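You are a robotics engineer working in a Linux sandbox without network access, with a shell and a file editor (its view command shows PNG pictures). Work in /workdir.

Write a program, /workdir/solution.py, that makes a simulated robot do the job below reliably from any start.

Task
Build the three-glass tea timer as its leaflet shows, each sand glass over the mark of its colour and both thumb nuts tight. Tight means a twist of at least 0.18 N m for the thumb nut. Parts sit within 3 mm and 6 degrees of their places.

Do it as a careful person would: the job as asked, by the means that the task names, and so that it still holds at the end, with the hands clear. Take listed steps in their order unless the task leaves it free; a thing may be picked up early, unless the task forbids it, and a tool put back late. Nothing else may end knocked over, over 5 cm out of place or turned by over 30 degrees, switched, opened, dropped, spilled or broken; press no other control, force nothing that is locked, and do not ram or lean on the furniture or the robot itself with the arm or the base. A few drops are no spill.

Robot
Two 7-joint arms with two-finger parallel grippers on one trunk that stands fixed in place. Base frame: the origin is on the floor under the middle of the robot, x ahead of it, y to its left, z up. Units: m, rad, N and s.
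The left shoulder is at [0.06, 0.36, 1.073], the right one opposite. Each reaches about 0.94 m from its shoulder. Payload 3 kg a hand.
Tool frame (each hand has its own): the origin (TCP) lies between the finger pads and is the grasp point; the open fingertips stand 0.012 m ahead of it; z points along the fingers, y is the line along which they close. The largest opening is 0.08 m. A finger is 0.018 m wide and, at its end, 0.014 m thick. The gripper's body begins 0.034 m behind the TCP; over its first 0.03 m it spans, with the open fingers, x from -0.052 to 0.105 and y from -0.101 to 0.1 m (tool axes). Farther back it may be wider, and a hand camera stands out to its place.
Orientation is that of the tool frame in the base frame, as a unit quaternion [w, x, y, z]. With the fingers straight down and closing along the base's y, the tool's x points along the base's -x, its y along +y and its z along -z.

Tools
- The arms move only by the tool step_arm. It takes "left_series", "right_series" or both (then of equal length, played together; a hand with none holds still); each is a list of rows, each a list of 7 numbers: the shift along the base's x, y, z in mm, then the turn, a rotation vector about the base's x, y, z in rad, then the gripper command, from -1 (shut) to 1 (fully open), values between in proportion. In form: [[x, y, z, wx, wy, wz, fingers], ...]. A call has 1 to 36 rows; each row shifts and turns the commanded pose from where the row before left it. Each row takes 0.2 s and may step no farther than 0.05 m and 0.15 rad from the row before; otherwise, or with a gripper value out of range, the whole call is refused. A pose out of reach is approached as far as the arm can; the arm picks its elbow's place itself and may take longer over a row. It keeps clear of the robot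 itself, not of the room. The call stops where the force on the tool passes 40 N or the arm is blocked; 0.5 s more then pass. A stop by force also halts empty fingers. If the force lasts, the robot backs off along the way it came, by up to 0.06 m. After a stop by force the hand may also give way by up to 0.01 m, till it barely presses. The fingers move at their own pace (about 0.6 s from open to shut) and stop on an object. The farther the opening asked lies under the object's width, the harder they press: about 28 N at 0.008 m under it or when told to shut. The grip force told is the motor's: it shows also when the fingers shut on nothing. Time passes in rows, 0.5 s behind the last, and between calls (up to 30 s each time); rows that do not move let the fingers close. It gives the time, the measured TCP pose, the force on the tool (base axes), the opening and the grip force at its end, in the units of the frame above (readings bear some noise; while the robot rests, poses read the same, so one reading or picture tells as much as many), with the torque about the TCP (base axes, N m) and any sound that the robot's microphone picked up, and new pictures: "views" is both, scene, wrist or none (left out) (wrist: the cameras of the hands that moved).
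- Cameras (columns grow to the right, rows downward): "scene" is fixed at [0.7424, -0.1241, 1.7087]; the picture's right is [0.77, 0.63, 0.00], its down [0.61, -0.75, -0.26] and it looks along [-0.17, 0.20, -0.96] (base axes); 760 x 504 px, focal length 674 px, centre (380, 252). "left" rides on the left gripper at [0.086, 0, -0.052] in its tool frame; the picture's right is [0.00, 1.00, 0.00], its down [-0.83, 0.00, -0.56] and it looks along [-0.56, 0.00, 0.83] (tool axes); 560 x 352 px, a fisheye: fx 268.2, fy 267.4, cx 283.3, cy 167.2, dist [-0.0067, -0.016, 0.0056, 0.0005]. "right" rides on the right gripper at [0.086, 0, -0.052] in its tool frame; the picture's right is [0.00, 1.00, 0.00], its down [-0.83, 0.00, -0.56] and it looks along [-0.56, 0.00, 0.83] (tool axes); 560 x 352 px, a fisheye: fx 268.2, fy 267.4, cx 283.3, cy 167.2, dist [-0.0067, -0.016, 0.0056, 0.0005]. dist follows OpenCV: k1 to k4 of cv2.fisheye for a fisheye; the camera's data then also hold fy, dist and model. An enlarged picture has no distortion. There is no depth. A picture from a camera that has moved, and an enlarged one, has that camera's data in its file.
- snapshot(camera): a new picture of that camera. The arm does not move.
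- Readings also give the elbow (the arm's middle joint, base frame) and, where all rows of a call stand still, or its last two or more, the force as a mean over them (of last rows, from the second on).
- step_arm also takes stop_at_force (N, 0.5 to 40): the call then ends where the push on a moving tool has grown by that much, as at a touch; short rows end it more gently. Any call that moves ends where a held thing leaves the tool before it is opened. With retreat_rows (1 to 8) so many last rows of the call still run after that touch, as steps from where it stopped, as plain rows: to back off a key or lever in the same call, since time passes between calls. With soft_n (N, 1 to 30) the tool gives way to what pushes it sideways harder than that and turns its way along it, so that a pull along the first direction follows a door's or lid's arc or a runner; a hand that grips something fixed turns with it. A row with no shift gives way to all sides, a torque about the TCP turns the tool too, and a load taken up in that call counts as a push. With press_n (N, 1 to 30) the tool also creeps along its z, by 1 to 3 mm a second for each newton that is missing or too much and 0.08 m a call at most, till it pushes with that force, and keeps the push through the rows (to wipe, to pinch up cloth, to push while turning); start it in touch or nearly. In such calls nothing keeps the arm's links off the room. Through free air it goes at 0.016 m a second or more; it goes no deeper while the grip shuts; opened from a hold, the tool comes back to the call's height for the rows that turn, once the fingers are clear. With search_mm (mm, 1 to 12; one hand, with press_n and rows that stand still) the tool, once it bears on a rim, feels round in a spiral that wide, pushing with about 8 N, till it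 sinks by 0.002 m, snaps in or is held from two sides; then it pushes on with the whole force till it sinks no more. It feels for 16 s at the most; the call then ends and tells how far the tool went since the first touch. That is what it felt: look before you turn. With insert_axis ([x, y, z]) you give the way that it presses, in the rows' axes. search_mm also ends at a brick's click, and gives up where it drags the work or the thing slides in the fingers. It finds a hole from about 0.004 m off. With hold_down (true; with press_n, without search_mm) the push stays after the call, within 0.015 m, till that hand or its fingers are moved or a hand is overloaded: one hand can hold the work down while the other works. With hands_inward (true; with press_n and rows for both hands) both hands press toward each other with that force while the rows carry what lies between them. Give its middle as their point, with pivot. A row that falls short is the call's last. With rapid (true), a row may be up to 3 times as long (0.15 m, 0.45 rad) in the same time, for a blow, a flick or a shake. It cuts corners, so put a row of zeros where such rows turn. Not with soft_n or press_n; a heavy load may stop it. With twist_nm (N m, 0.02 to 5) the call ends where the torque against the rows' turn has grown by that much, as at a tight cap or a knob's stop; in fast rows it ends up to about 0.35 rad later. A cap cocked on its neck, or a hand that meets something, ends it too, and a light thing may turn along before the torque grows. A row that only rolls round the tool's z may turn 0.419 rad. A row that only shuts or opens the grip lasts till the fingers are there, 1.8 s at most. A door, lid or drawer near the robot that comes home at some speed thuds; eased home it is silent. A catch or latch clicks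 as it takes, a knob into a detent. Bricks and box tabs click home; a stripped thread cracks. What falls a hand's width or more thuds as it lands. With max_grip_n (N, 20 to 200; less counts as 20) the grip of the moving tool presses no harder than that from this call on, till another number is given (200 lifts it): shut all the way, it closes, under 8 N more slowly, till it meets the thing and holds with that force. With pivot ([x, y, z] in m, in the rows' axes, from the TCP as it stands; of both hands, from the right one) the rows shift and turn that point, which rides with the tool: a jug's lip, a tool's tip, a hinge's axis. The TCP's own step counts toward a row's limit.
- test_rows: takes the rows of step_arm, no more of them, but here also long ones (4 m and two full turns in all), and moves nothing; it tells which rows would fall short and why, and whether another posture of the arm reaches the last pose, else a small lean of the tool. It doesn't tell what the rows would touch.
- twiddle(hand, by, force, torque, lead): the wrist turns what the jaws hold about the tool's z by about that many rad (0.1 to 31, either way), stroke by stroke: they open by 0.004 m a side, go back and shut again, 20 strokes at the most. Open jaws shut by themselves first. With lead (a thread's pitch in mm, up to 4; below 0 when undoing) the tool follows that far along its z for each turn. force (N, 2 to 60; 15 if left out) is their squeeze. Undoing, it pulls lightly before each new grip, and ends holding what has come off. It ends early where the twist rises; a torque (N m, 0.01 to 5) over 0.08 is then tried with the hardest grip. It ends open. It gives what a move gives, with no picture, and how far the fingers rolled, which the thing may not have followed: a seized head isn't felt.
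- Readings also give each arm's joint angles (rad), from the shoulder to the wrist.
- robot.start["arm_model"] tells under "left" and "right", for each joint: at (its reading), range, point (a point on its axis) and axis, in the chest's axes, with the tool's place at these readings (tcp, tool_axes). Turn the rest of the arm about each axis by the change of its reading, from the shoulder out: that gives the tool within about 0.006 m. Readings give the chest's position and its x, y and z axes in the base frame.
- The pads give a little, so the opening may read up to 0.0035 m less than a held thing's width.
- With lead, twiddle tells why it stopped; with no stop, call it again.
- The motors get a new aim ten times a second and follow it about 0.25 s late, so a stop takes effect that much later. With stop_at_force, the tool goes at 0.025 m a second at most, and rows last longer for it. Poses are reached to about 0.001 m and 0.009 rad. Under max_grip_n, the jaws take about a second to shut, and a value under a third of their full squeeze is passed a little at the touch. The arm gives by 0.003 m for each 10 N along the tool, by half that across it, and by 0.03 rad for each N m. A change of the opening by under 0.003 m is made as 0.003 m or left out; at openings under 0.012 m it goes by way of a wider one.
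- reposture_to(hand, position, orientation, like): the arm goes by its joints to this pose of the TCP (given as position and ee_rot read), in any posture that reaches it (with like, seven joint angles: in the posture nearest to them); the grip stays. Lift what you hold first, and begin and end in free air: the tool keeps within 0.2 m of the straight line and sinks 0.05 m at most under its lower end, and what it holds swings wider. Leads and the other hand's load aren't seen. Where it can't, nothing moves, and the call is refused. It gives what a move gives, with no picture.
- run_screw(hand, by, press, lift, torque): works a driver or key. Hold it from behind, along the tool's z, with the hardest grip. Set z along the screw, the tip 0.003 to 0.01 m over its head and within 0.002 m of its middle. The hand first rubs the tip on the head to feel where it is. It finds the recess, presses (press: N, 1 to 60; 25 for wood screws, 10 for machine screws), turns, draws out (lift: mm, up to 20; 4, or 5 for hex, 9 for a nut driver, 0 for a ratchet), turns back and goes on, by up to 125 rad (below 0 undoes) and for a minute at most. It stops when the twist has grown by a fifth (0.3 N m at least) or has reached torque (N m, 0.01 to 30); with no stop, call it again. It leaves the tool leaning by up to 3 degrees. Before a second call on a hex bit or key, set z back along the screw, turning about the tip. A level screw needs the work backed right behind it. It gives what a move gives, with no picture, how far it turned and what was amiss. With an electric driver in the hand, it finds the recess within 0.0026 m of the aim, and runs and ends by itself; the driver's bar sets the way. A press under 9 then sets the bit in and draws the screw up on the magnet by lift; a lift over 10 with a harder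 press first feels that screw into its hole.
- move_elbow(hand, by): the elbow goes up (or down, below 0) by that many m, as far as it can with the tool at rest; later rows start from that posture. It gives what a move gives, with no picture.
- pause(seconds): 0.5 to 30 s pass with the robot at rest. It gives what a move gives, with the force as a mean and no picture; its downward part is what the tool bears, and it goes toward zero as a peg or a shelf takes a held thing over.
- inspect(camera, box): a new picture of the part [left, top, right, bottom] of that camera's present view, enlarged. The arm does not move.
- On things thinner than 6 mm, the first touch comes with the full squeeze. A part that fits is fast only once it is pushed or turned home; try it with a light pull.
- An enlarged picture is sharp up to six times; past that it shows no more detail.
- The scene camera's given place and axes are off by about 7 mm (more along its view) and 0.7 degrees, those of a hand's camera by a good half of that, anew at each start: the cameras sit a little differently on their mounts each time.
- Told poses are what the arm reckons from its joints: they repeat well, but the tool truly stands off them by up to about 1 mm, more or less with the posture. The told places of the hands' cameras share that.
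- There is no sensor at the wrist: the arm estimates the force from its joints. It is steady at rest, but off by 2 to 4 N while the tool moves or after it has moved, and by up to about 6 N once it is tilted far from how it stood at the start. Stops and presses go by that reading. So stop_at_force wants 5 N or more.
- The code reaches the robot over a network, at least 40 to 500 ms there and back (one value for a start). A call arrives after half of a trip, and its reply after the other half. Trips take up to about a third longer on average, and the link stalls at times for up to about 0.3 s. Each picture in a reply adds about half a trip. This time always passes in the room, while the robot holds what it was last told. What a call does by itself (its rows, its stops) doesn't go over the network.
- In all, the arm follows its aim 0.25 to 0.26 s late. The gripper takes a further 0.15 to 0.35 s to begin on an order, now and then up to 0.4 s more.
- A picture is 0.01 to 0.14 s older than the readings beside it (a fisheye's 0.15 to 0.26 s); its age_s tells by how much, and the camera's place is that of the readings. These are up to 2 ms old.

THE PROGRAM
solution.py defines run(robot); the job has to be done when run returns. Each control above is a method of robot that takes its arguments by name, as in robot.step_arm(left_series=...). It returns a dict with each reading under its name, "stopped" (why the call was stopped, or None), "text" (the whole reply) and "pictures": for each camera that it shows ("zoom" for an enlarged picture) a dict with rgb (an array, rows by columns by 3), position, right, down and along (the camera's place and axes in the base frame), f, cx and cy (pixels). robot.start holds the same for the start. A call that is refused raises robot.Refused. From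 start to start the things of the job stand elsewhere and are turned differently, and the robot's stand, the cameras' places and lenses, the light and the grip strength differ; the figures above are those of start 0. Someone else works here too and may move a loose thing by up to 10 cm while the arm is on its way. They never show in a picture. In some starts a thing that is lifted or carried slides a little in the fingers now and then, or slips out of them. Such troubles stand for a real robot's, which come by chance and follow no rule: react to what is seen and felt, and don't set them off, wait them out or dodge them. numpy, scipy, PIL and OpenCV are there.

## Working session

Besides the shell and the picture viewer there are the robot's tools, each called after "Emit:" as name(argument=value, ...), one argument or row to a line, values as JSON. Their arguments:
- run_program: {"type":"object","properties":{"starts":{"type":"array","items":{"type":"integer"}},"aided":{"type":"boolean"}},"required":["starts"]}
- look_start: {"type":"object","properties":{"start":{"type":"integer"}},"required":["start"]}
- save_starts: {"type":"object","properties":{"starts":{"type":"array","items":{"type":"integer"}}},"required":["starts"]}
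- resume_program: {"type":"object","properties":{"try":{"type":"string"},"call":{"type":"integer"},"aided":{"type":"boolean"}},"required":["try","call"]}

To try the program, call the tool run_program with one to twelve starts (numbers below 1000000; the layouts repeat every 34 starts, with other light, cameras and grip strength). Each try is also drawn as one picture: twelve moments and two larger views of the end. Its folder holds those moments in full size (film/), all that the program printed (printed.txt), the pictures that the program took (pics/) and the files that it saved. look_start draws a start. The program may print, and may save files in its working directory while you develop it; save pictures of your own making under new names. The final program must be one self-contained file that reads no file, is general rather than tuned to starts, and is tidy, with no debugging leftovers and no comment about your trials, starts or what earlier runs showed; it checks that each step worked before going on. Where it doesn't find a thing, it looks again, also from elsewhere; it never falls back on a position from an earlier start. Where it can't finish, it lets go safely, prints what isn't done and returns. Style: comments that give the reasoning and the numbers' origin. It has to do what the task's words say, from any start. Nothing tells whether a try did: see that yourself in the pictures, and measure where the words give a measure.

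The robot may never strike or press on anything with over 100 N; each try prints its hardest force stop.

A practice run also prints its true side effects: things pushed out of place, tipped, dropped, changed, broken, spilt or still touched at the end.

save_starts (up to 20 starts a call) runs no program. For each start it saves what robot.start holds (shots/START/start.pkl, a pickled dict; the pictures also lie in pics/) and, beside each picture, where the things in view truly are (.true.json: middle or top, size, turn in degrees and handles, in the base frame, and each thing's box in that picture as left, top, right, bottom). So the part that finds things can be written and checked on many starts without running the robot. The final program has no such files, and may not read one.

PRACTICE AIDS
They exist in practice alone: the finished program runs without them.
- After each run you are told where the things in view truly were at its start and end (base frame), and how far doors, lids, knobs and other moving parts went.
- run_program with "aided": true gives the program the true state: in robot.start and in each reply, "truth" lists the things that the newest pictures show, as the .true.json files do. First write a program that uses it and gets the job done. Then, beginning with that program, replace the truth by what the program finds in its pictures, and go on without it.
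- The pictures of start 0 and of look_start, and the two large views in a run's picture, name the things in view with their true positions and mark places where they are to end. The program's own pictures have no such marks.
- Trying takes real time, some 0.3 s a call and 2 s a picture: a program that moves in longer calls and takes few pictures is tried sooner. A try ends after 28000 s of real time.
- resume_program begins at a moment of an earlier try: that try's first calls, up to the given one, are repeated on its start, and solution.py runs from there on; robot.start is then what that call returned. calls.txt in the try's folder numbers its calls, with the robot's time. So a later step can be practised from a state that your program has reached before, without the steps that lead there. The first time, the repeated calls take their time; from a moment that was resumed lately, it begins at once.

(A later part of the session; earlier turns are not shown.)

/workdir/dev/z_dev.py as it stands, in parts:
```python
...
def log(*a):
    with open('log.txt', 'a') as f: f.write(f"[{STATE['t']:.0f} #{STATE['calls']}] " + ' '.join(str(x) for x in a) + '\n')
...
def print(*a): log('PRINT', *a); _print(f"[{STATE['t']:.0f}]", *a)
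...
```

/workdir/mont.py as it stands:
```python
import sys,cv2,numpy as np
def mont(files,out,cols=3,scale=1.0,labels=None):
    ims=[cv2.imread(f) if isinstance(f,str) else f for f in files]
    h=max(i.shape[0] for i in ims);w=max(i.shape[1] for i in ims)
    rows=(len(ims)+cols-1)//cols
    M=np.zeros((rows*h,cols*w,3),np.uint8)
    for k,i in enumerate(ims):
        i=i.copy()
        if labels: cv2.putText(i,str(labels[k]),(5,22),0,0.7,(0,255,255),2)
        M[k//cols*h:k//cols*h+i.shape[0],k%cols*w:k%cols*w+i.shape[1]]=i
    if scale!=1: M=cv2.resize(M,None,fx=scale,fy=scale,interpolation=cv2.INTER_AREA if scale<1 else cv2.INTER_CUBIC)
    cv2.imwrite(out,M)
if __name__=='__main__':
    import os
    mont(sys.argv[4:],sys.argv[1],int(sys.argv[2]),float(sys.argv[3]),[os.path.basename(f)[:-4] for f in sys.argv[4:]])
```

View /workdir/runs/018_start70/film.png

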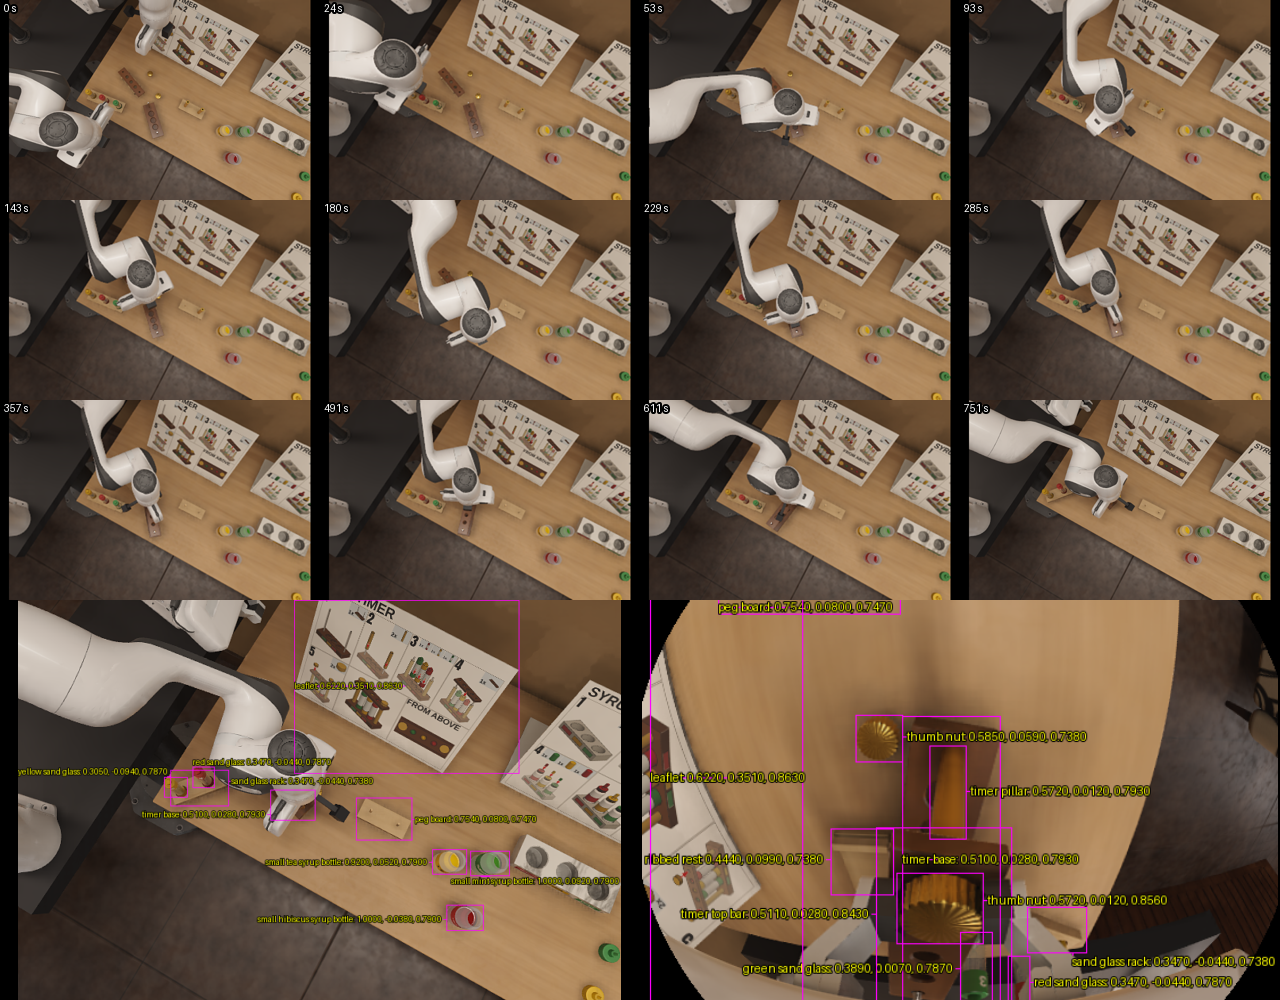

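```bash
cd /workdir && grep -B6 -A1 -H "not in the fingers\|left the\|leaves\|slipped\|thud" runs/*/log.txt | grep -v "settle\|elbow\|find \|lower " | cut -c1-200 | head -70; for d in runs/016* runs/017* runs/018*; do echo $d $(grep -c "^\[[0-9]* #[0-9]*\] pick " $d/log.txt) $(grep -c "not in the fingers" $d/log.txt); done 2>/dev/null
```

```text
runs/016_start0/log.txt-[83 #51] base_move none 
runs/016_start0/log.txt-[83 #51] > pick left pillar [0.7665 0.1488 0.7422] -> Seat(kind='pillar', x=0.064, colour='') tilt 0 yaw -17>-36 off (0, 0) cost 0.2
runs/016_start0/log.txt-[106 #54]    fit1 pick pillar 0.98 d [-0.1  0.3  0.3] r [0. 0. 0.] err [-1.6  0.1  0.5]
runs/016_start0/log.txt:[117 #62]    stop left [0.7675, 0.15, 0.8742] [-0.1, -0.7, 1.2] stopped in row 7 (left hand): the held thing left the tool; the comman
runs/016_start0/log.txt:[117 #62] PRINT Looking again: the pillar is not in the fingers.
--
runs/016_start0/log.txt-[143 #81] > pick left pillar [0.7669 0.1483 0.7422] -> Seat(kind='pillar', x=0.064, colour='') tilt 0 yaw -17>-36 off (0, 0) cost 0.4
runs/016_start0/log.txt-[170 #85]    fit2 pick pillar 0.98 d [-0.7  0.6  0.4] r [0. 0. 0.] err [-0.8 -0.   0.6]
runs/016_start0/log.txt-[180 #93] pick (0.014, 27.7) 
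runs/016_start0/log.txt-[180 #93] > fit_in 
runs/016_start0/log.txt:[182 #94]    stop left [0.6733, 0.0201, 0.9666] [0.2, 0.1, 1.7] stopped in row 10 (left hand): the held thing left the tool; the comma
runs/016_start0/log.txt:[182 #94]    text heard: thud
runs/016_start0/log.txt:[182 #94] PRINT Looking again: the pillar is not in the fingers.
--
runs/016_start1/log.txt-[362 #238] > pick left nut [ 0.5798 -0.0157  0.73  ] -> Seat(kind='nut', x=-0.064, colour='') tilt 0 yaw 39>62 off (0, 0) cost 0.3
runs/016_start1/log.txt-[370 #241]    fit40 pick nut 0.83 d [-1.3 -0.4 -0.1] r [0. 0. 0.] err [-1.4 -0.1 -0.1]
runs/016_start1/log.txt-[378 #246] pick (0.026, 28.9) 
runs/016_start1/log.txt-[378 #246] > fit_in 
runs/016_start1/log.txt:[379 #247]    stop left [0.5792, -0.0158, 0.8759] [-0.8, 1.3, 0.7] stopped in row 4 (left hand): the held thing left the tool; the comman
runs/016_start1/log.txt:[379 #247] PRINT Looking again: the nut is not in the fingers.
--
runs/016_start1/log.txt-[1576 #1054] > pick right nut [ 0.656 -0.036  0.73 ] -> Seat(kind='nut', x=-0.064, colour='') tilt 0 yaw 74>220 off (0, 0) cost 3.1
runs/016_start1/log.txt-[1580 #1057]    fit167 pick nut 0.61 d [-1.2 -1.7  0.1] r [0. 0. 0.] err [-1.2 -1.7  0.1] tilt 180
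runs/016_start1/log.txt-[1590 #1065] pick (0.0263, 28.8) 
runs/016_start1/log.txt-[1590 #1065] > fit_in 
runs/016_start1/log.txt:[1591 #1066]    stop right [0.6535, -0.0382, 0.8842] [0.7, 0.5, -1.7] stopped in row 4 (right hand): the held thing left the tool; the comma
runs/016_start1/log.txt:[1591 #1066] PRINT Looking again: the nut is not in the fingers.
--
runs/016_start1/log.txt-[1797 #1177]    stop left [0.5893, 0.0803, 0.8764] [0.0, 2.0, -0.8] stopped in row 6 (left hand): the force on the tool changed by as much
runs/016_start1/log.txt-[1799 #1179]    stop left [0.5893, 0.0802, 0.8764] [-0.1, 1.8, -0.3] stopped in row 4 (left hand): the force on the tool changed by as much
runs/016_start1/log.txt-[1810 #1184]    fit188 start_nut base 0.83 d [0.1 0.3 0.6] r [ 0.1 -0.   0. ] err [-1.9 -0.4  0.4] 0.5
runs/016_start1/log.txt-[1810 #1184] start_nut (np.False_, [0.5931, 0.0822, 0.8822]) 
runs/016_start1/log.txt:[1814 #1186]    stop left [0.5927, 0.0819, 0.9096] [0.3, 1.8, -0.4] stopped in row 10 (left hand): the held thing left the tool; the comma
runs/016_start1/log.txt:[1814 #1186] PRINT Looking again: the nut is not in the fingers.
runs/016_start1/log.txt-[1820 #1187]    stop left [0.4381, 0.2589, 1.099] [0.4, 1.8, -1.1] stopped in row 27 (left hand): the arm was blocked (forearm on somethi
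--
runs/016_start27/log.txt-[408 #218] > pick right nut [0.6431 0.0655 0.7301] -> Seat(kind='nut', x=-0.064, colour='') tilt 0 yaw 171>227 off (0, 0) cost 0.3
runs/016_start27/log.txt-[414 #221]    fit38 pick nut 0.91 d [ 0.9 -0.2 -0.2] r [0. 0. 0.] err [-1.   0.2 -0.1]
runs/016_start27/log.txt-[428 #229] pick (0.0264, 35.9) 
runs/016_start27/log.txt-[428 #229] > fit_in 
runs/016_start27/log.txt:[430 #230]    stop right [0.6421, 0.066, 0.9008] [0.6, -0.1, -0.9] stopped in row 5 (right hand): the held thing left the tool; the comma
runs/016_start27/log.txt:[430 #230] PRINT Looking again: the nut is not in the fingers.
--
runs/016_start27/log.txt-[1908 #1059]    stop left [0.4764, 0.0017, 0.8737] [-1.0, -2.5, 1.6] stopped in row 6 (left hand): the force on the tool changed by as much
runs/016_start27/log.txt-[1911 #1061]    stop left [0.4764, 0.0016, 0.8738] [-1.1, -1.6, 0.9] stopped in row 3 (left hand): the force on the tool changed by as much
runs/016_start27/log.txt-[1923 #1066]    fit139 start_nut base 0.83 d [ 0.2 -0.4  1.1] r [-0.1 -0.3  0.6] err [0.8 0.5 0.2] -0.5
runs/016_start27/log.txt-[1923 #1066] start_nut (np.False_, [0.4829, 0.0025, 0.8795]) 
runs/016_start27/log.txt:[1933 #1068]    stop left [0.4769, 0.0028, 0.9077] [-0.5, -1.4, 0.3] stopped in row 34 (left hand): the held thing left the tool; the comma
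runs/016_start27/log.txt:[1933 #1068] PRINT Looking again: the nut is not in the fingers.
--
runs/018_start10/log.txt-[247 #120]    fit15 leave_seated green glass 0.64 d [ 0.1 -0.   0.5] r [ 0.2 -0.  -0. ] err [ 0.3 -0.3  0.6]
runs/018_start10/log.txt-[247 #120] > pick right nut [ 0.5329 -0.0597  0.7295] -> Seat(kind='nut', x=-0.064, colour='') tilt 0 yaw 32>218 off (0, 0) cost 0.1
runs/018_start10/log.txt-[253 #123]    fit16 pick nut 0.89 d [ 2.   0.7 -0. ] r [0. 0. 0.] err [ 0.9  1.  -0.5]
runs/018_start10/log.txt:[263 #128]    stop right [0.5349, -0.0587, 0.7757] [-1.4, 0.0, -0.5] stopped in row 5 (right hand): the held thing left the tool; the comma
runs/018_start10/log.txt:[263 #128] X lost nut the nut is not in the fingers
runs/018_start10/log.txt-[263 #128] > pick right yellow glass [ 0.3109 -0.0801  0.7345] -> Seat(kind='glass', x=0.0, colour='yellow') tilt 0 yaw 18>93 off (0, 0) cost 0.2
--
runs/018_start10/log.txt-[268 #131]    fit17 pick yellow glass 0.73 d [-0.4  0.5  0.3] r [0. 0. 0.] err [-0.5  0.4  0.3]
runs/018_start10/log.txt-[282 #139] pick (0.023, 28.1) 
runs/018_start10/log.txt:[286 #140]    text heard: thud
runs/018_start10/log.txt-[286 #140] X dropped yellow glass 6 of 15 [ 0.4791 -0.0329  0.9616]
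--
runs/018_start10/log.txt-[349 #163]    fit18 pick pillar 0.98 d [0.1 0.6 0.1] r [0. 0. 0.] err [-0.2 -0.2 -0.4]
runs/018_start10/log.txt-[363 #171] pick (0.0142, 28.0) 
runs/018_start10/log.txt:[366 #172]    text heard: thud
runs/018_start10/log.txt-[366 #172] X dropped pillar 7 of 11 [ 0.636  -0.0566  0.9675]
--
runs/018_start10/log.txt-[378 #176]    fit19 pick nut 0.82 d [3.9 1.8 0.3] r [0. 0. 0.] err [ 1.1  1.3 -0.1]
runs/018_start10/log.txt-[393 #184] pick (0.0262, 27.6) 
runs/018_start10/log.txt:[396 #185]    text heard: thud
runs/016_start0 2 2
runs/016_start1 14 3
runs/016_start27 10 2
runs/016_start4 7 0
runs/017_start0
runs/017_start10
runs/017_start11
runs/017_start12
runs/017_start13
runs/017_start15
runs/017_start3
runs/017_start34
runs/017_start5
runs/017_start6
runs/017_start7
runs/017_start9
runs/018_start10 7 1
runs/018_start11 7 0
runs/018_start13 7 0
runs/018_start15 5 0
runs/018_start3 3 0
runs/018_start34 4 0
runs/018_start4 4 0
runs/018_start5 6 0
runs/018_start6 7 0
runs/018_start7 7 0
runs/018_start70 4 0
runs/018_start9 4 0
```

```bash
cd /workdir && grep -v "settle\|find \|lower \|elbow\|genexpr" runs/018_start3/log.txt | cut -c1-220 | head -70
```

```text
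[53 #35] calibrate right 0.78 [ 0.0007 -0.0002 -0.0006 -0.0005 -0.0062 -0.0004] [0.4403 0.1555 0.7298] err [ 0.3  0.5 -0.2] 0.6
[83 #51] calibrate left 0.82 [ 0.003   0.0037  0.0084  0.0011 -0.0009  0.0083] [0.4391 0.1554 0.7305] err [-0.9  0.4  0.5] 0.2
[83 #51] base_move none cpu 90
[83 #51] > pick left pillar [0.7256 0.069  0.7422] -> Seat(kind='pillar', x=-0.064, colour='') tilt 0 yaw -24>-34 off (0, 0) cost 0.2
[120 #54]    fit1 pick pillar 0.91 d [0.5 1.4 0.1] r [0. 0. 0.] err [0.1 0.4 0.2]
[130 #61] pick (0.0145, 23.5) 
[130 #61] > fit_in 
[136 #64]    fit4 see_timer base 0.69 d [-0.7  0.4  0.1] r [0.  0.  0.1] err [-1.1 -0.1  0.3] 0.3
[148 #72]    stop left [0.3766, 0.1513, 0.8295] [3.8, -1.4, -2.1] stopped in row 21 (left hand): the force on the tool changed by as muc
[150 #74]    stop left [0.3765, 0.1512, 0.8295] [0.8, -2.4, -1.5] stopped in row 1 (left hand): the force on the tool changed by as much
[154 #78]    fit5 see_timer base 0.74 d [-0.   0.6  0.3] r [ 0.   0.  -0.3] err [-1.1  0.4  0.6] -0.0
[154 #78]    fit6 leave_seated pillar 0.97 d [-0.3  0.2  0.1] r [-0.2 -0.1  0. ] err [-0.4  0.4  0.7]
[154 #78] > pick left pillar [0.7918 0.0472 0.7422] -> Seat(kind='pillar', x=0.064, colour='') tilt 12 yaw -23>-24 off (0, 0) cost 0.7
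[160 #81]    fit7 pick pillar 0.98 d [0.8 1.8 0.3] r [0. 0. 0.] err [-0.4  1.   0.5]
[168 #86] pick (0.0145, 24.0) 
[168 #86] > fit_in 
[173 #89]    fit10 see_timer base 0.74 d [0.4 0.5 0.2] r [0. 0. 0.] err [-0.7  0.9  0.8] -0.0
[191 #101]    fit11 see_timer base 0.76 d [-0.9  0.2 -0.2] r [ 0.   0.  -0.1] err [-0.6  1.   0.6] -0.1
[191 #101]    fit12 leave_seated pillar 0.87 d [ 0.4 -0.1 -1. ] r [ 0.1  0.4 -0. ] err [ 1.   0.1 -0.4]
[191 #101] > pick left bar [0.3443 0.0448 0.7462] -> Seat(kind='bar', x=0.0, colour='') tilt -20 yaw -202>3 off (0.05, 0) cost 2.3
[199 #104]    fit13 pick bar 0.86 d [-0.1  0.9  0.3] r [0.  0.  0.2] err [0.2 0.8 0.4] 0.2
[214 #113] PRINT Looking again: the bar was not caught.
[216 #114]    stop left [0.296, 0.0641, 1.0177] [1.4, -1.5, -0.8] stopped in row 6 (left hand): the arm was blocked (forearm on somethin
[218 #117]    stop left [0.296, 0.0638, 1.0321] [2.4, -1.1, 1.4] stopped in row 2 (left hand): the arm was blocked (forearm on somethin
[222 #120]    stop left [0.2946, 0.0645, 1.0327] [0.4, -0.2, 0.4] stopped in row 2 (left hand): the arm was blocked (forearm on somethin
[225 #123]    stop left [0.295, 0.0638, 1.0512] [0.4, -1.2, 1.4] stopped in row 2 (left hand): the arm was blocked (forearm on somethin
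[236 #132] base_move none cpu 107
[236 #132] > pick right bar [0.3441 0.0456 0.7462] -> Seat(kind='bar', x=0.0, colour='') tilt 0 yaw -21>3 off (0.05, 0) cost 1.5
[267 #133]    stop left [0.2948, 0.0636, 1.0763] [2.1, 0.6, 0.3] stopped in row 3 (left hand): the arm was blocked (forearm on somethin
[267 #133]    text left hand out of reach, approached as far as the arm can: row 3 (row 3: the arm would meet the other arm; short by 0.023 m and 0.0 rad)
[269 #134]    stop left [0.2952, 0.0631, 1.0824] [1.0, -2.0, -0.4] stopped in row 2 (left hand): the arm was blocked (forearm on somethin
[269 #134]    text left hand out of reach, approached as far as the arm can: row 2 (row 2: the arm would meet the other arm; short by 0.01 m and 0.0 rad)
[272 #135]    text right hand out of reach, approached as far as the arm can: row 8 (row 8: the arm would meet the other arm; short by 0.01 m and 0.0 rad)
[272 #135] PRINT Looking again: the right hand did not get where it should (out of reach).
[273 #136]    text left hand out of reach, approached as far as the arm can: row 1 (row 1: the arm would meet the other arm; short by 0.038 m and 0.0 rad)
[298 #155] base_move none 
[298 #155] > pick left bar [0.3449 0.0455 0.7462] -> Seat(kind='bar', x=0.0, colour='') tilt 0 yaw -21>3 off (0.05, 0) cost 1.4
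[316 #156] PRINT Looking again: the left hand did not get where it should (out of reach).
[319 #157]    text left hand out of reach, approached as far as the arm can: row 8 (row 8: the arm would meet the other arm; short by 0.04 m and 0.0 rad)
[322 #160]    text left hand out of reach, approached as far as the arm can: row 2 (row 2: the arm would meet the other arm; short by 0.034 m and 0.017 rad)
[331 #166]    stop left [0.1194, -0.0627, 1.1179] [1.2, 0.7, -1.2] stopped in row 13 (left hand): the arm was blocked (upper arm on somet
[343 #175] base_move none 
[343 #175] > pick right bar [0.345  0.0445 0.7462] -> Seat(kind='bar', x=0.0, colour='') tilt -12 yaw -21>4 off (0.025, 0) cost 1.6
[358 #176]    text left hand out of reach, approached as far as the arm can: row 1 (row 1: the arm would meet the other arm; short by 0.038 m and 0.122 rad)
[364 #179]    fit14 pick bar 0.86 d [ 0.3  0.6 -0.2] r [0.  0.  0.1] err [ 0.3  0.1 -0.1] 0.0
[370 #181]    text right hand out of reach, approached as far as the arm can: row 18 (row 18: the arm would meet the other arm; short by 0.004 m and 0.0 rad)
[371 #182]    text right hand out of reach, approached as far as the arm can: row 1 (row 1: the arm would meet the other arm; short by 0.005 m and 0.0 rad)
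[376 #184] pick (0.0397, 24.4) 
[376 #184] > fit_in 
[380 #187]    fit17 see_timer base 0.77 d [-0.3  0.3 -0.6] r [ 0.   0.  -0.3] err [-0.2  0.4 -0.5] 0.5
[383 #188]    text right hand out of reach, approached as far as the arm can: row 5 (row 5: the arm would meet the other arm; short by 0.016 m and 0.0 rad)
[384 #189]    text right hand out of reach, approached as far as the arm can: row 3 (row 3: the arm would meet the other arm; short by 0.004 m and 0.0 rad)
[385 #190]    text right hand out of reach, approached as far as the arm can: row 1 (row 1: the arm would meet the other arm; short by 0.009 m and 0.0 rad)
[387 #192]    text right hand out of reach, approached as far as the arm can: row 1 (row 1: the arm would meet the other arm; short by 0.004 m and 0.0 rad)
[388 #193]    text heard: thud
[392 #196]    fit18 see_timer base 0.30 d [ 0.7  1.7 -0.1] r [ 0.  0. -0.] err [ 0.5  2.  -0.5] 0.5
[392 #196]    fit19 leave_seated bar 0.07 d [0.8 1.3 2.9] r [-0.  -0.1  0. ] err [ -2.4  41.6 100.5] 0.5 tilt 34
[392 #196] PRINT Looking again: the bar is not in its seat.
```

```bash
cd /workdir && sed -n '/> pick left bar/,$p' runs/018_start3/log.txt | grep -v "find " | cut -c1-260 | head -30; grep -n "#10[1-9]\|#11[0-4]" runs/018_start3/calls.txt | head -3; sed -n 100,118p runs/018_start3/calls.txt | cut -c1-250
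```

```text
[191 #101] > pick left bar [0.3443 0.0448 0.7462] -> Seat(kind='bar', x=0.0, colour='') tilt -20 yaw -202>3 off (0.05, 0) cost 2.3
[199 #104]    fit13 pick bar 0.86 d [-0.1  0.9  0.3] r [0.  0.  0.2] err [0.2 0.8 0.4] 0.2
[205 #106]    elbow left [0.223  0.2459 1.3318] 0.12 [0.2986, 0.0643, 0.7552] -202 -20 [0.508, 0.403, 0.246, 2.557, -2.161, 0.246, -0.667]
[205 #106] lower 0.0900 missing 0.0000 at [0.2986, 0.0643, 0.7552] F [1.1, -0.8, -0.2] 
[206 #107]    elbow left [0.2211 0.246  1.3331] 0.02 [0.2986, 0.0645, 0.7551] -202 -20 [0.513, 0.4, 0.246, 2.56, -2.15, 0.258, -0.663]
[208 #110] settle miss [0.7 0.3 0. ] [-0.   0.2 -0.3] 
[214 #113]    elbow left [0.1357 0.2969 1.384 ] 0.11 [0.2983, 0.0643, 0.8448] -202 -20 [0.55, 0.052, 0.176, 2.756, -1.555, 0.129, -1.26]
[214 #113] PRINT Looking again: the bar was not caught.
[216 #114]    stop left [0.296, 0.0641, 1.0177] [1.4, -1.5, -0.8] stopped in row 6 (left hand): the arm was blocked (forearm on somethin
[216 #114]    elbow left [0.006  0.4539 1.3812] 0.20 [0.296, 0.0641, 1.0177] -202 -20 [0.993, -0.593, -0.072, 2.876, -0.393, 0.592, -2.3]
[218 #117]    stop left [0.296, 0.0638, 1.0321] [2.4, -1.1, 1.4] stopped in row 2 (left hand): the arm was blocked (forearm on somethin
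[218 #117]    elbow left [0.003  0.4619 1.3781] 0.01 [0.296, 0.0638, 1.0321] -202 -20 [1.005, -0.621, -0.075, 2.854, -0.379, 0.644, -2.314]
[222 #120]    stop left [0.2946, 0.0645, 1.0327] [0.4, -0.2, 0.4] stopped in row 2 (left hand): the arm was blocked (forearm on somethin
[225 #123]    stop left [0.295, 0.0638, 1.0512] [0.4, -1.2, 1.4] stopped in row 2 (left hand): the arm was blocked (forearm on somethin
[236 #132] base_move none cpu 107
[236 #132] > pick right bar [0.3441 0.0456 0.7462] -> Seat(kind='bar', x=0.0, colour='') tilt 0 yaw -21>3 off (0.05, 0) cost 1.5
[267 #133]    stop left [0.2948, 0.0636, 1.0763] [2.1, 0.6, 0.3] stopped in row 3 (left hand): the arm was blocked (forearm on somethin
[267 #133]    text left hand out of reach, approached as far as the arm can: row 3 (row 3: the arm would meet the other arm; short by 0.023 m and 0.0 rad)
[269 #134]    stop left [0.2952, 0.0631, 1.0824] [1.0, -2.0, -0.4] stopped in row 2 (left hand): the arm was blocked (forearm on somethin
[269 #134]    text left hand out of reach, approached as far as the arm can: row 2 (row 2: the arm would meet the other arm; short by 0.01 m and 0.0 rad)
[272 #135]    elbow right [ 0.085  -0.133   1.3059] 0.20 [0.5311, -0.0068, 0.9915] -25 0 [-1.321, -0.686, 1.787, 1.962, 0.754, 1.147, 0.557]
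[272 #135]    text right hand out of reach, approached as far as the arm can: row 8 (row 8: the arm would meet the other arm; short by 0.01 m and 0.0 rad)
[272 #135] PRINT Looking again: the right hand did not get where it should (out of reach).
[273 #136]    text left hand out of reach, approached as far as the arm can: row 1 (row 1: the arm would meet the other arm; short by 0.038 m and 0.0 rad)
[276 #137]    elbow right [ 0.0689 -0.2209  1.3682] 0.12 [0.4396, 0.0011, 1.1512] -23 -1 [-1.005, -0.384, 1.501, 1.799, 0.494, 1.623, 0.407]
[283 #143]    elbow right [ 0.2951 -0.191   1.225 ] 0.23 [0.7113, -0.0038, 1.1513] 0 -10 [-2.271, -0.939, 2.122, 0.677, 0.775, 1.765, 0.295]
[288 #146]    elbow right [-0.0979 -0.191   1.3029] 0.41 [0.3295, -0.3791, 1.2001] 0 0 [-0.689, -1.023, 0.368, 2.492, 0.318, 1.634, -0.469]
[290 #147]    elbow left [0.066  0.3611 1.3999] 0.22 [0.4051, 0.0434, 1.0335] 0 0 [0.789, -0.246, -0.059, 2.478, 0.052, 0.791, -2.817]
[297 #153]    elbow left [0.2239 0.2611 1.3379] 0.11 [0.6852, 0.0231, 1.034] 0 -10 [0.581, 0.37, -0.091, 1.773, -0.023, 0.661, -3.009]
[298 #155] base_move none 
100 190.6 s pause
101 190.7 s inspect
102 198.3 s step_arm
103 199.4 s pause
104 199.6 s inspect
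105 200.6 s step_arm
106 204.8 s step_arm
107 205.7 s step_arm
108 206.5 s step_arm
109 207.3 s step_arm
110 208.2 s step_arm
111 209.9 s step_arm
112 211.1 s step_arm
113 213.6 s step_arm
114 216.2 s step_arm
115 217.3 s pause
116 217.4 s snapshot
117 218.5 s step_arm
118 219.6 s pause
```

View /workdir/runs/018_start3/film.png

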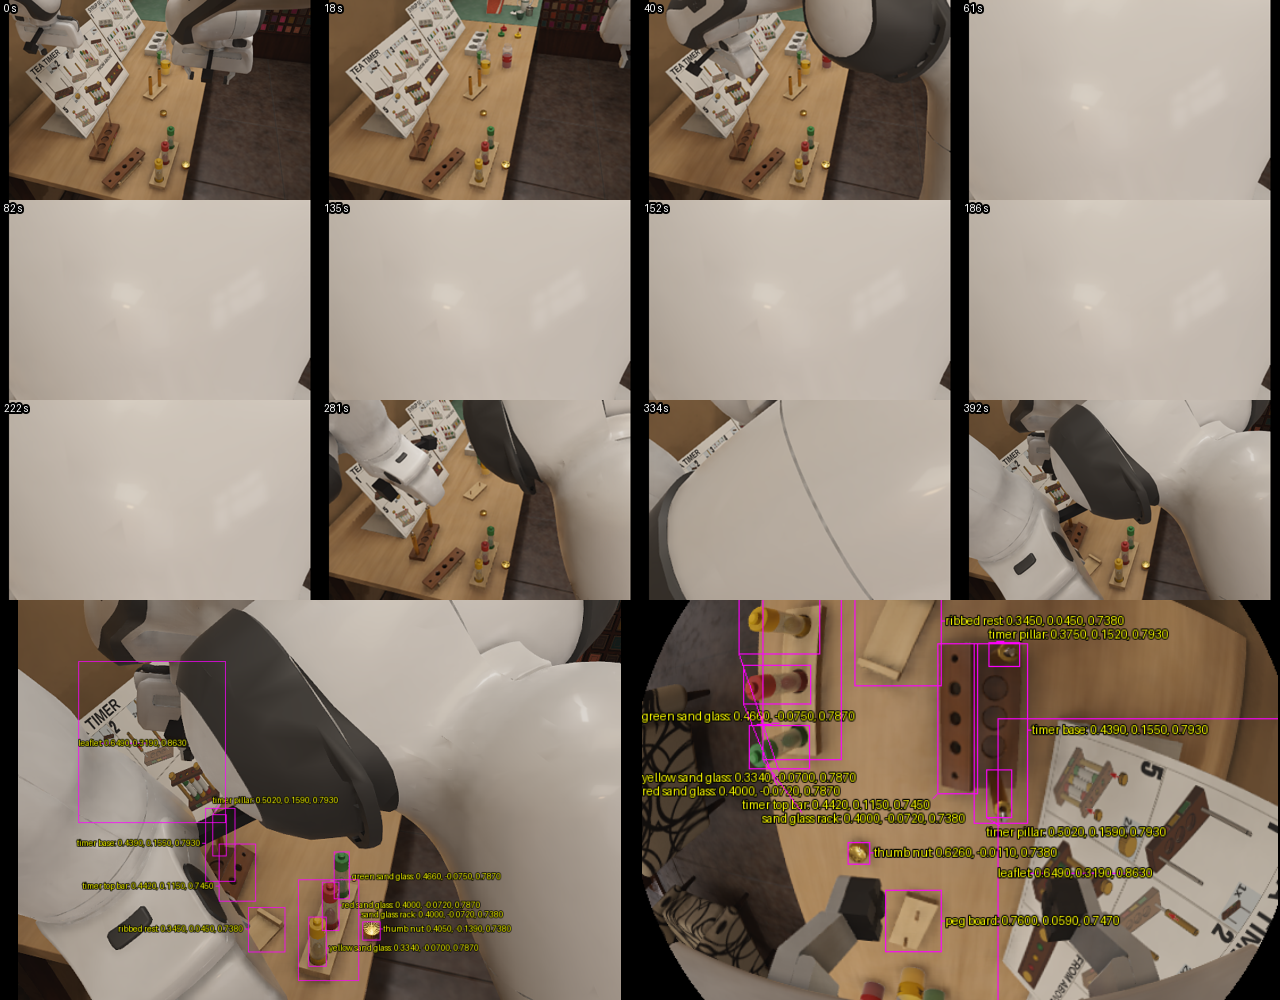

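```bash
cd /workdir && python3 - <<'E'
import pickle,glob,numpy as np
np.set_printoptions(suppress=True,precision=4,linewidth=200)
s=pickle.load(open('shots/0/start.pkl','rb'))
for h in ('left','right'):
    m=s['arm_model'][h]
    for k,v in m.items(): print(h,k,np.array(v).tolist())
for st in (5,6,7,10,11,13):
    print('==',st)
    for l in open(f'runs/018_start{st}/log.txt'):
        if 'X dropped' in l or 'X lost' in l or 'X no' in l: print('  ',l.strip()[:110])
    for k in (2,3,4):
        try: d=pickle.load(open(f'runs/018_start{st}/survey{k}.pkl','rb'))
        except Exception: print(k,'none'); continue
        print(k,[(t['name'].replace('timer ','').replace(' sand glass','').replace('thumb ',''),t['centre'],t['tilt']) for t in d['truth'] if any(w in t['name'] for w in('timer','sand glass','nut')) and 'rack' not in t['name'] and (t['tilt']>3 )])
print(d['truth'][0])
E
```

```text
left at [0.11292, 0.03246, 0.05847, 2.11639, -0.00192, 0.99309, 0.17226]
left range [[-2.86234, 2.86234], [-1.72788, 1.72788], [-2.86234, 2.86234], [0.10472, 3.03687], [-2.86234, 2.86234], [-0.57596, 3.12414], [-3.64774, 2.07694]]
left point [[0.06, 0.36, 0.0], [0.06, 0.36, 0.0], [0.0702, 0.3588, 0.3158], [0.1515, 0.3448, 0.3132], [0.5127, 0.282, 0.1725], [0.5127, 0.282, 0.1725], [0.5994, 0.2669, 0.0654]]
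left axis [[0.0, 0.0, -1.0], [0.1126, 0.9936, 0.0], [-0.0323, 0.0037, -0.9995], [0.1705, 0.9854, -0.0019], [-0.8251, 0.1438, 0.5463], [0.1715, 0.9852, -0.0003], [0.0003, 0.0003, 1.0]]
left slides [False, False, False, False, False, False, False]
left tcp [0.5994, 0.2669, -0.0346]
left tool_axes [[-1.0, 0.0, 0.0003], [0.0, 1.0, -0.0003], [-0.0003, -0.0003, -1.0]]
right at [0.1323, 0.11275, 0.08343, 1.91951, -0.01047, 1.10898, 0.22096]
right range [[-2.86234, 2.86234], [-1.72788, 1.72788], [-2.86234, 2.86234], [0.10472, 3.03687], [-2.86234, 2.86234], [-0.57596, 3.12414], [-3.64774, 2.07694]]
right point [[0.06, -0.36, 0.0], [0.06, -0.36, 0.0], [0.0952, -0.3553, 0.314], [0.1753, -0.3377, 0.3047], [0.547, -0.2556, 0.2078], [0.547, -0.2556, 0.2078], [0.6329, -0.2363, 0.1009]]
right axis [[0.0, 0.0, 1.0], [-0.1319, 0.9913, 0.0], [0.1115, 0.0148, 0.9937], [-0.2135, 0.9769, 0.0094], [0.8741, 0.1953, -0.4448], [-0.2181, 0.9759, 0.0], [0.0009, 0.0002, -1.0]]
right slides [False, False, False, False, False, False, False]
right tcp [0.633, -0.2363, 0.0009]
right tool_axes [[-1.0, 0.0011, -0.0009], [0.0011, 1.0, 0.0002], [0.0009, 0.0002, -1.0]]
== 5
   [191 #108] X lost nut the nut is not where it was
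   [212 #120] X dropped yellow glass 6 of 15 [0.5072 0.044  0.9632]
   [274 #151] X dropped pillar 7 of 11 [0.6333 0.0321 0.9701]
   [294 #163] X dropped nut 17 of 23 [0.6141 0.1382 0.902 ]
   [366 #195] X lost bar the bar was not caught
   [386 #207] X dropped yellow glass 14 of 22 [0.584  0.0788 0.9799]
2 []
3 [('green', [0.531, 0.034, 0.742], 90), ('pillar', [0.686, 0.1, 0.737], 90)]
4 [('green', [0.53, 0.032, 0.742], 90), ('pillar', [0.686, 0.1, 0.737], 90)]
== 6
   [198 #116] X dropped nut 14 of 18 [0.5464 0.1179 0.9018]
   [214 #125] X dropped yellow glass 1 of 13 [ 0.4199 -0.0081  0.9623]
   [282 #157] X dropped pillar 6 of 12 [0.7223 0.1465 0.97  ]
   [282 #157] X no move nut
   [347 #188] X dropped bar 10 of 11 [0.6084 0.1362 0.8777]
   [362 #197] X dropped yellow glass 7 of 13 [0.5614 0.1007 0.9617]
2 []
3 []
4 none
== 7
   [179 #114] X dropped nut 5 of 12 [0.5894 0.1727 0.9024]
   [196 #126] X dropped yellow glass 3 of 13 [0.4588 0.0511 0.9629]
   [259 #158] X dropped pillar 3 of 11 [0.7881 0.073  0.9704]
   [278 #170] X dropped nut 14 of 22 [0.5994 0.1477 0.9015]
   [339 #199] X dropped bar 1 of 11 [0.4592 0.1812 0.893 ]
   [342 #202] X lost glass the yellow glass is not where it was
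2 []
3 [('nut', [0.582, 0.173, 0.743], 83)]
4 [('nut', [0.582, 0.173, 0.743], 83)]
== 10
   [263 #128] X lost nut the nut is not in the fingers
   [286 #140] X dropped yellow glass 6 of 15 [ 0.4791 -0.0329  0.9616]
   [366 #172] X dropped pillar 7 of 11 [ 0.636  -0.0566  0.9675]
   [396 #185] X dropped nut 8 of 11 [0.5993 0.066  0.886 ]
   [475 #216] X dropped bar 9 of 14 [0.6014 0.0134 0.8925]
   [497 #228] X dropped red glass 12 of 13 [ 0.6263 -0.0258  0.9615]
2 [('yellow', [0.507, -0.099, 0.742], 90)]
3 [('yellow', [0.507, -0.099, 0.742], 90), ('pillar', [0.71, -0.082, 0.749], 90)]
4 [('yellow', [0.507, -0.099, 0.742], 90), ('red', [0.386, -0.024, 0.742], 90), ('pillar', [0.71, -0.082, 0.749], 90), ('top bar', [0.555, 0.023, 0.735], 180)]
== 11
   [219 #116] X dropped nut 15 of 31 [ 0.5668 -0.0116  0.9006]
   [243 #128] X dropped yellow glass 12 of 17 [0.6138 0.0689 0.9761]
   [315 #160] X dropped pillar 7 of 13 [0.7142 0.0548 0.9701]
   [315 #160] X no move nut
   [385 #191] X dropped bar 2 of 11 [0.5028 0.1038 0.8951]
   [406 #203] X dropped red glass 12 of 16 [0.6708 0.093  0.9775]
2 [('yellow', [0.512, 0.017, 0.742], 90), ('nut', [0.496, -0.13, 0.738], 180)]
3 [('yellow', [0.512, 0.017, 0.742], 90), ('nut', [0.496, -0.13, 0.738], 180)]
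4 [('green', [0.598, 0.114, 0.754], 107), ('yellow', [0.512, 0.017, 0.742], 90), ('red', [0.704, 0.021, 0.742], 90), ('nut', [0.496, -0.13, 0.738], 180)]
== 13
   [198 #117] X dropped nut 1 of 19 [0.63   0.1368 0.9008]
   [220 #129] X dropped yellow glass 13 of 17 [0.6409 0.0025 0.9613]
   [287 #161] X dropped pillar 8 of 11 [ 0.6645 -0.0575  0.9547]
   [291 #164] X lost nut the nut is not where it was
   [358 #195] X dropped bar 4 of 16 [0.5122 0.0482 0.8923]
   [375 #207] X dropped red glass 7 of 12 [ 0.624  -0.0344  0.9613]
2 [('yellow', [0.601, -0.111, 0.742], 90)]
3 [('yellow', [0.601, -0.111, 0.742], 90)]
4 [('yellow', [0.601, -0.111, 0.742], 90)]
{'name': 'timer base', 'centre': [0.641, 0.002, 0.793], 'size': [0.16, 0.054, 0.126], 'yaw': -69.0, 'tilt': 0, 'foot_top_z': [0.73, 0.856]}
```

```bash
cd /workdir && grep -A8 "> pick .* bar" runs/018_start5/log.txt | grep -v elbow | cut -c1-200; python3 - <<'E'
import json
for i in (0,3):
  for t in json.load(open(f'/workdir/shots/{i}/pics/000_scene.true.json'))['things']:
    if any(w in t['name'] for w in ('rest','rack','peg','bar')): print(t)
E
ls runs/018_start5/ | tr '\n' ' '; python3 mont.py tmp/m.png 3 0.8 runs/018_start11/survey4_*.jpg
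```

```text
[324 #182] > pick left bar [0.4727 0.1486 0.7465] -> Seat(kind='bar', x=0.0, colour='') tilt 28 yaw 13>-77 off (-0.05, 0) cost 3.2
[351 #186]    fit17 pick bar 0.86 d [0.9 2.7 0.5] r [0.  0.  0.4] err [0.7 0.3 1. ] 0.9
[356 #188] lower 0.0900 missing 0.0000 at [0.4262, 0.1412, 0.7555] F [2.9, -0.8, 1.3] 
[360 #192] settle miss [-0.6 -0.4 -0.3] [-0.2 -0.2  0.1] 
{'name': 'timer top bar', 'centre': [0.441, 0.078, 0.751], 'size': [0.16, 0.04, 0.01], 'yaw': -8.0, 'tilt': 0, 'foot_top_z': [0.746, 0.756], 'box': [272, 148, 360, 240]}
{'name': 'peg board', 'centre': [0.801, 0.159, 0.747], 'size': [0.12, 0.05, 0.034], 'yaw': 16.0, 'tilt': 0, 'foot_top_z': [0.73, 0.764], 'box': [492, 274, 581, 339]}
{'name': 'ribbed rest', 'centre': [0.441, 0.078, 0.738], 'size': [0.11, 0.05, 0.016], 'yaw': -8.0, 'tilt': 0, 'foot_top_z': [0.73, 0.746], 'box': [282, 160, 352, 233]}
{'name': 'timer top bar', 'centre': [0.344, 0.045, 0.751], 'size': [0.16, 0.04, 0.01], 'yaw': -22.0, 'tilt': 0, 'foot_top_z': [0.746, 0.756], 'box': [233, 371, 344, 478]}
{'name': 'sand glass rack', 'centre': [0.4, -0.072, 0.738], 'size': [0.18, 0.05, 0.016], 'yaw': -2.0, 'tilt': 0, 'foot_top_z': [0.73, 0.746], 'box': [353, 352, 429, 479]}
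{'name': 'ribbed rest', 'centre': [0.344, 0.045, 0.738], 'size': [0.11, 0.05, 0.016], 'yaw': -22.0, 'tilt': 0, 'foot_top_z': [0.73, 0.746], 'box': [268, 401, 336, 472]}
calls.txt film film.png fit001.jpg fit001.pkl fit002.jpg fit002.pkl fit003.jpg fit003.pkl fit004.jpg fit004.pkl fit005.jpg fit005.pkl fit006.jpg fit006.pkl fit007.jpg fit007.pkl fit008.jpg fit008.pkl fit009.jpg fit009.pkl fit010.jpg fit010.pkl fit011.jpg fit011.pkl fit012.jpg fit012.pkl fit013.jpg fit013.pkl fit014.jpg fit014.pkl fit015.jpg fit015.pkl fit016.jpg fit016.pkl fit017.jpg fit017.pkl fit018.jpg fit018.pkl log.txt map1.png map2.png map3.png map4.png pics printed.txt solution.py survey1.pkl survey1_0.jpg survey1_1.jpg survey1_2.jpg survey1_3.jpg survey1_4.jpg survey1_5.jpg survey2.pkl survey2_0.jpg survey2_1.jpg survey2_2.jpg survey2_3.jpg survey2_4.jpg survey2_5.jpg survey3.pkl survey3_0.jpg survey3_1.jpg survey3_2.jpg survey3_3.jpg survey3_4.jpg survey3_5.jpg survey4.pkl survey4_0.jpg survey4_1.jpg survey4_2.jpg survey4_3.jpg survey4_4.jpg survey4_5.jpg 
```

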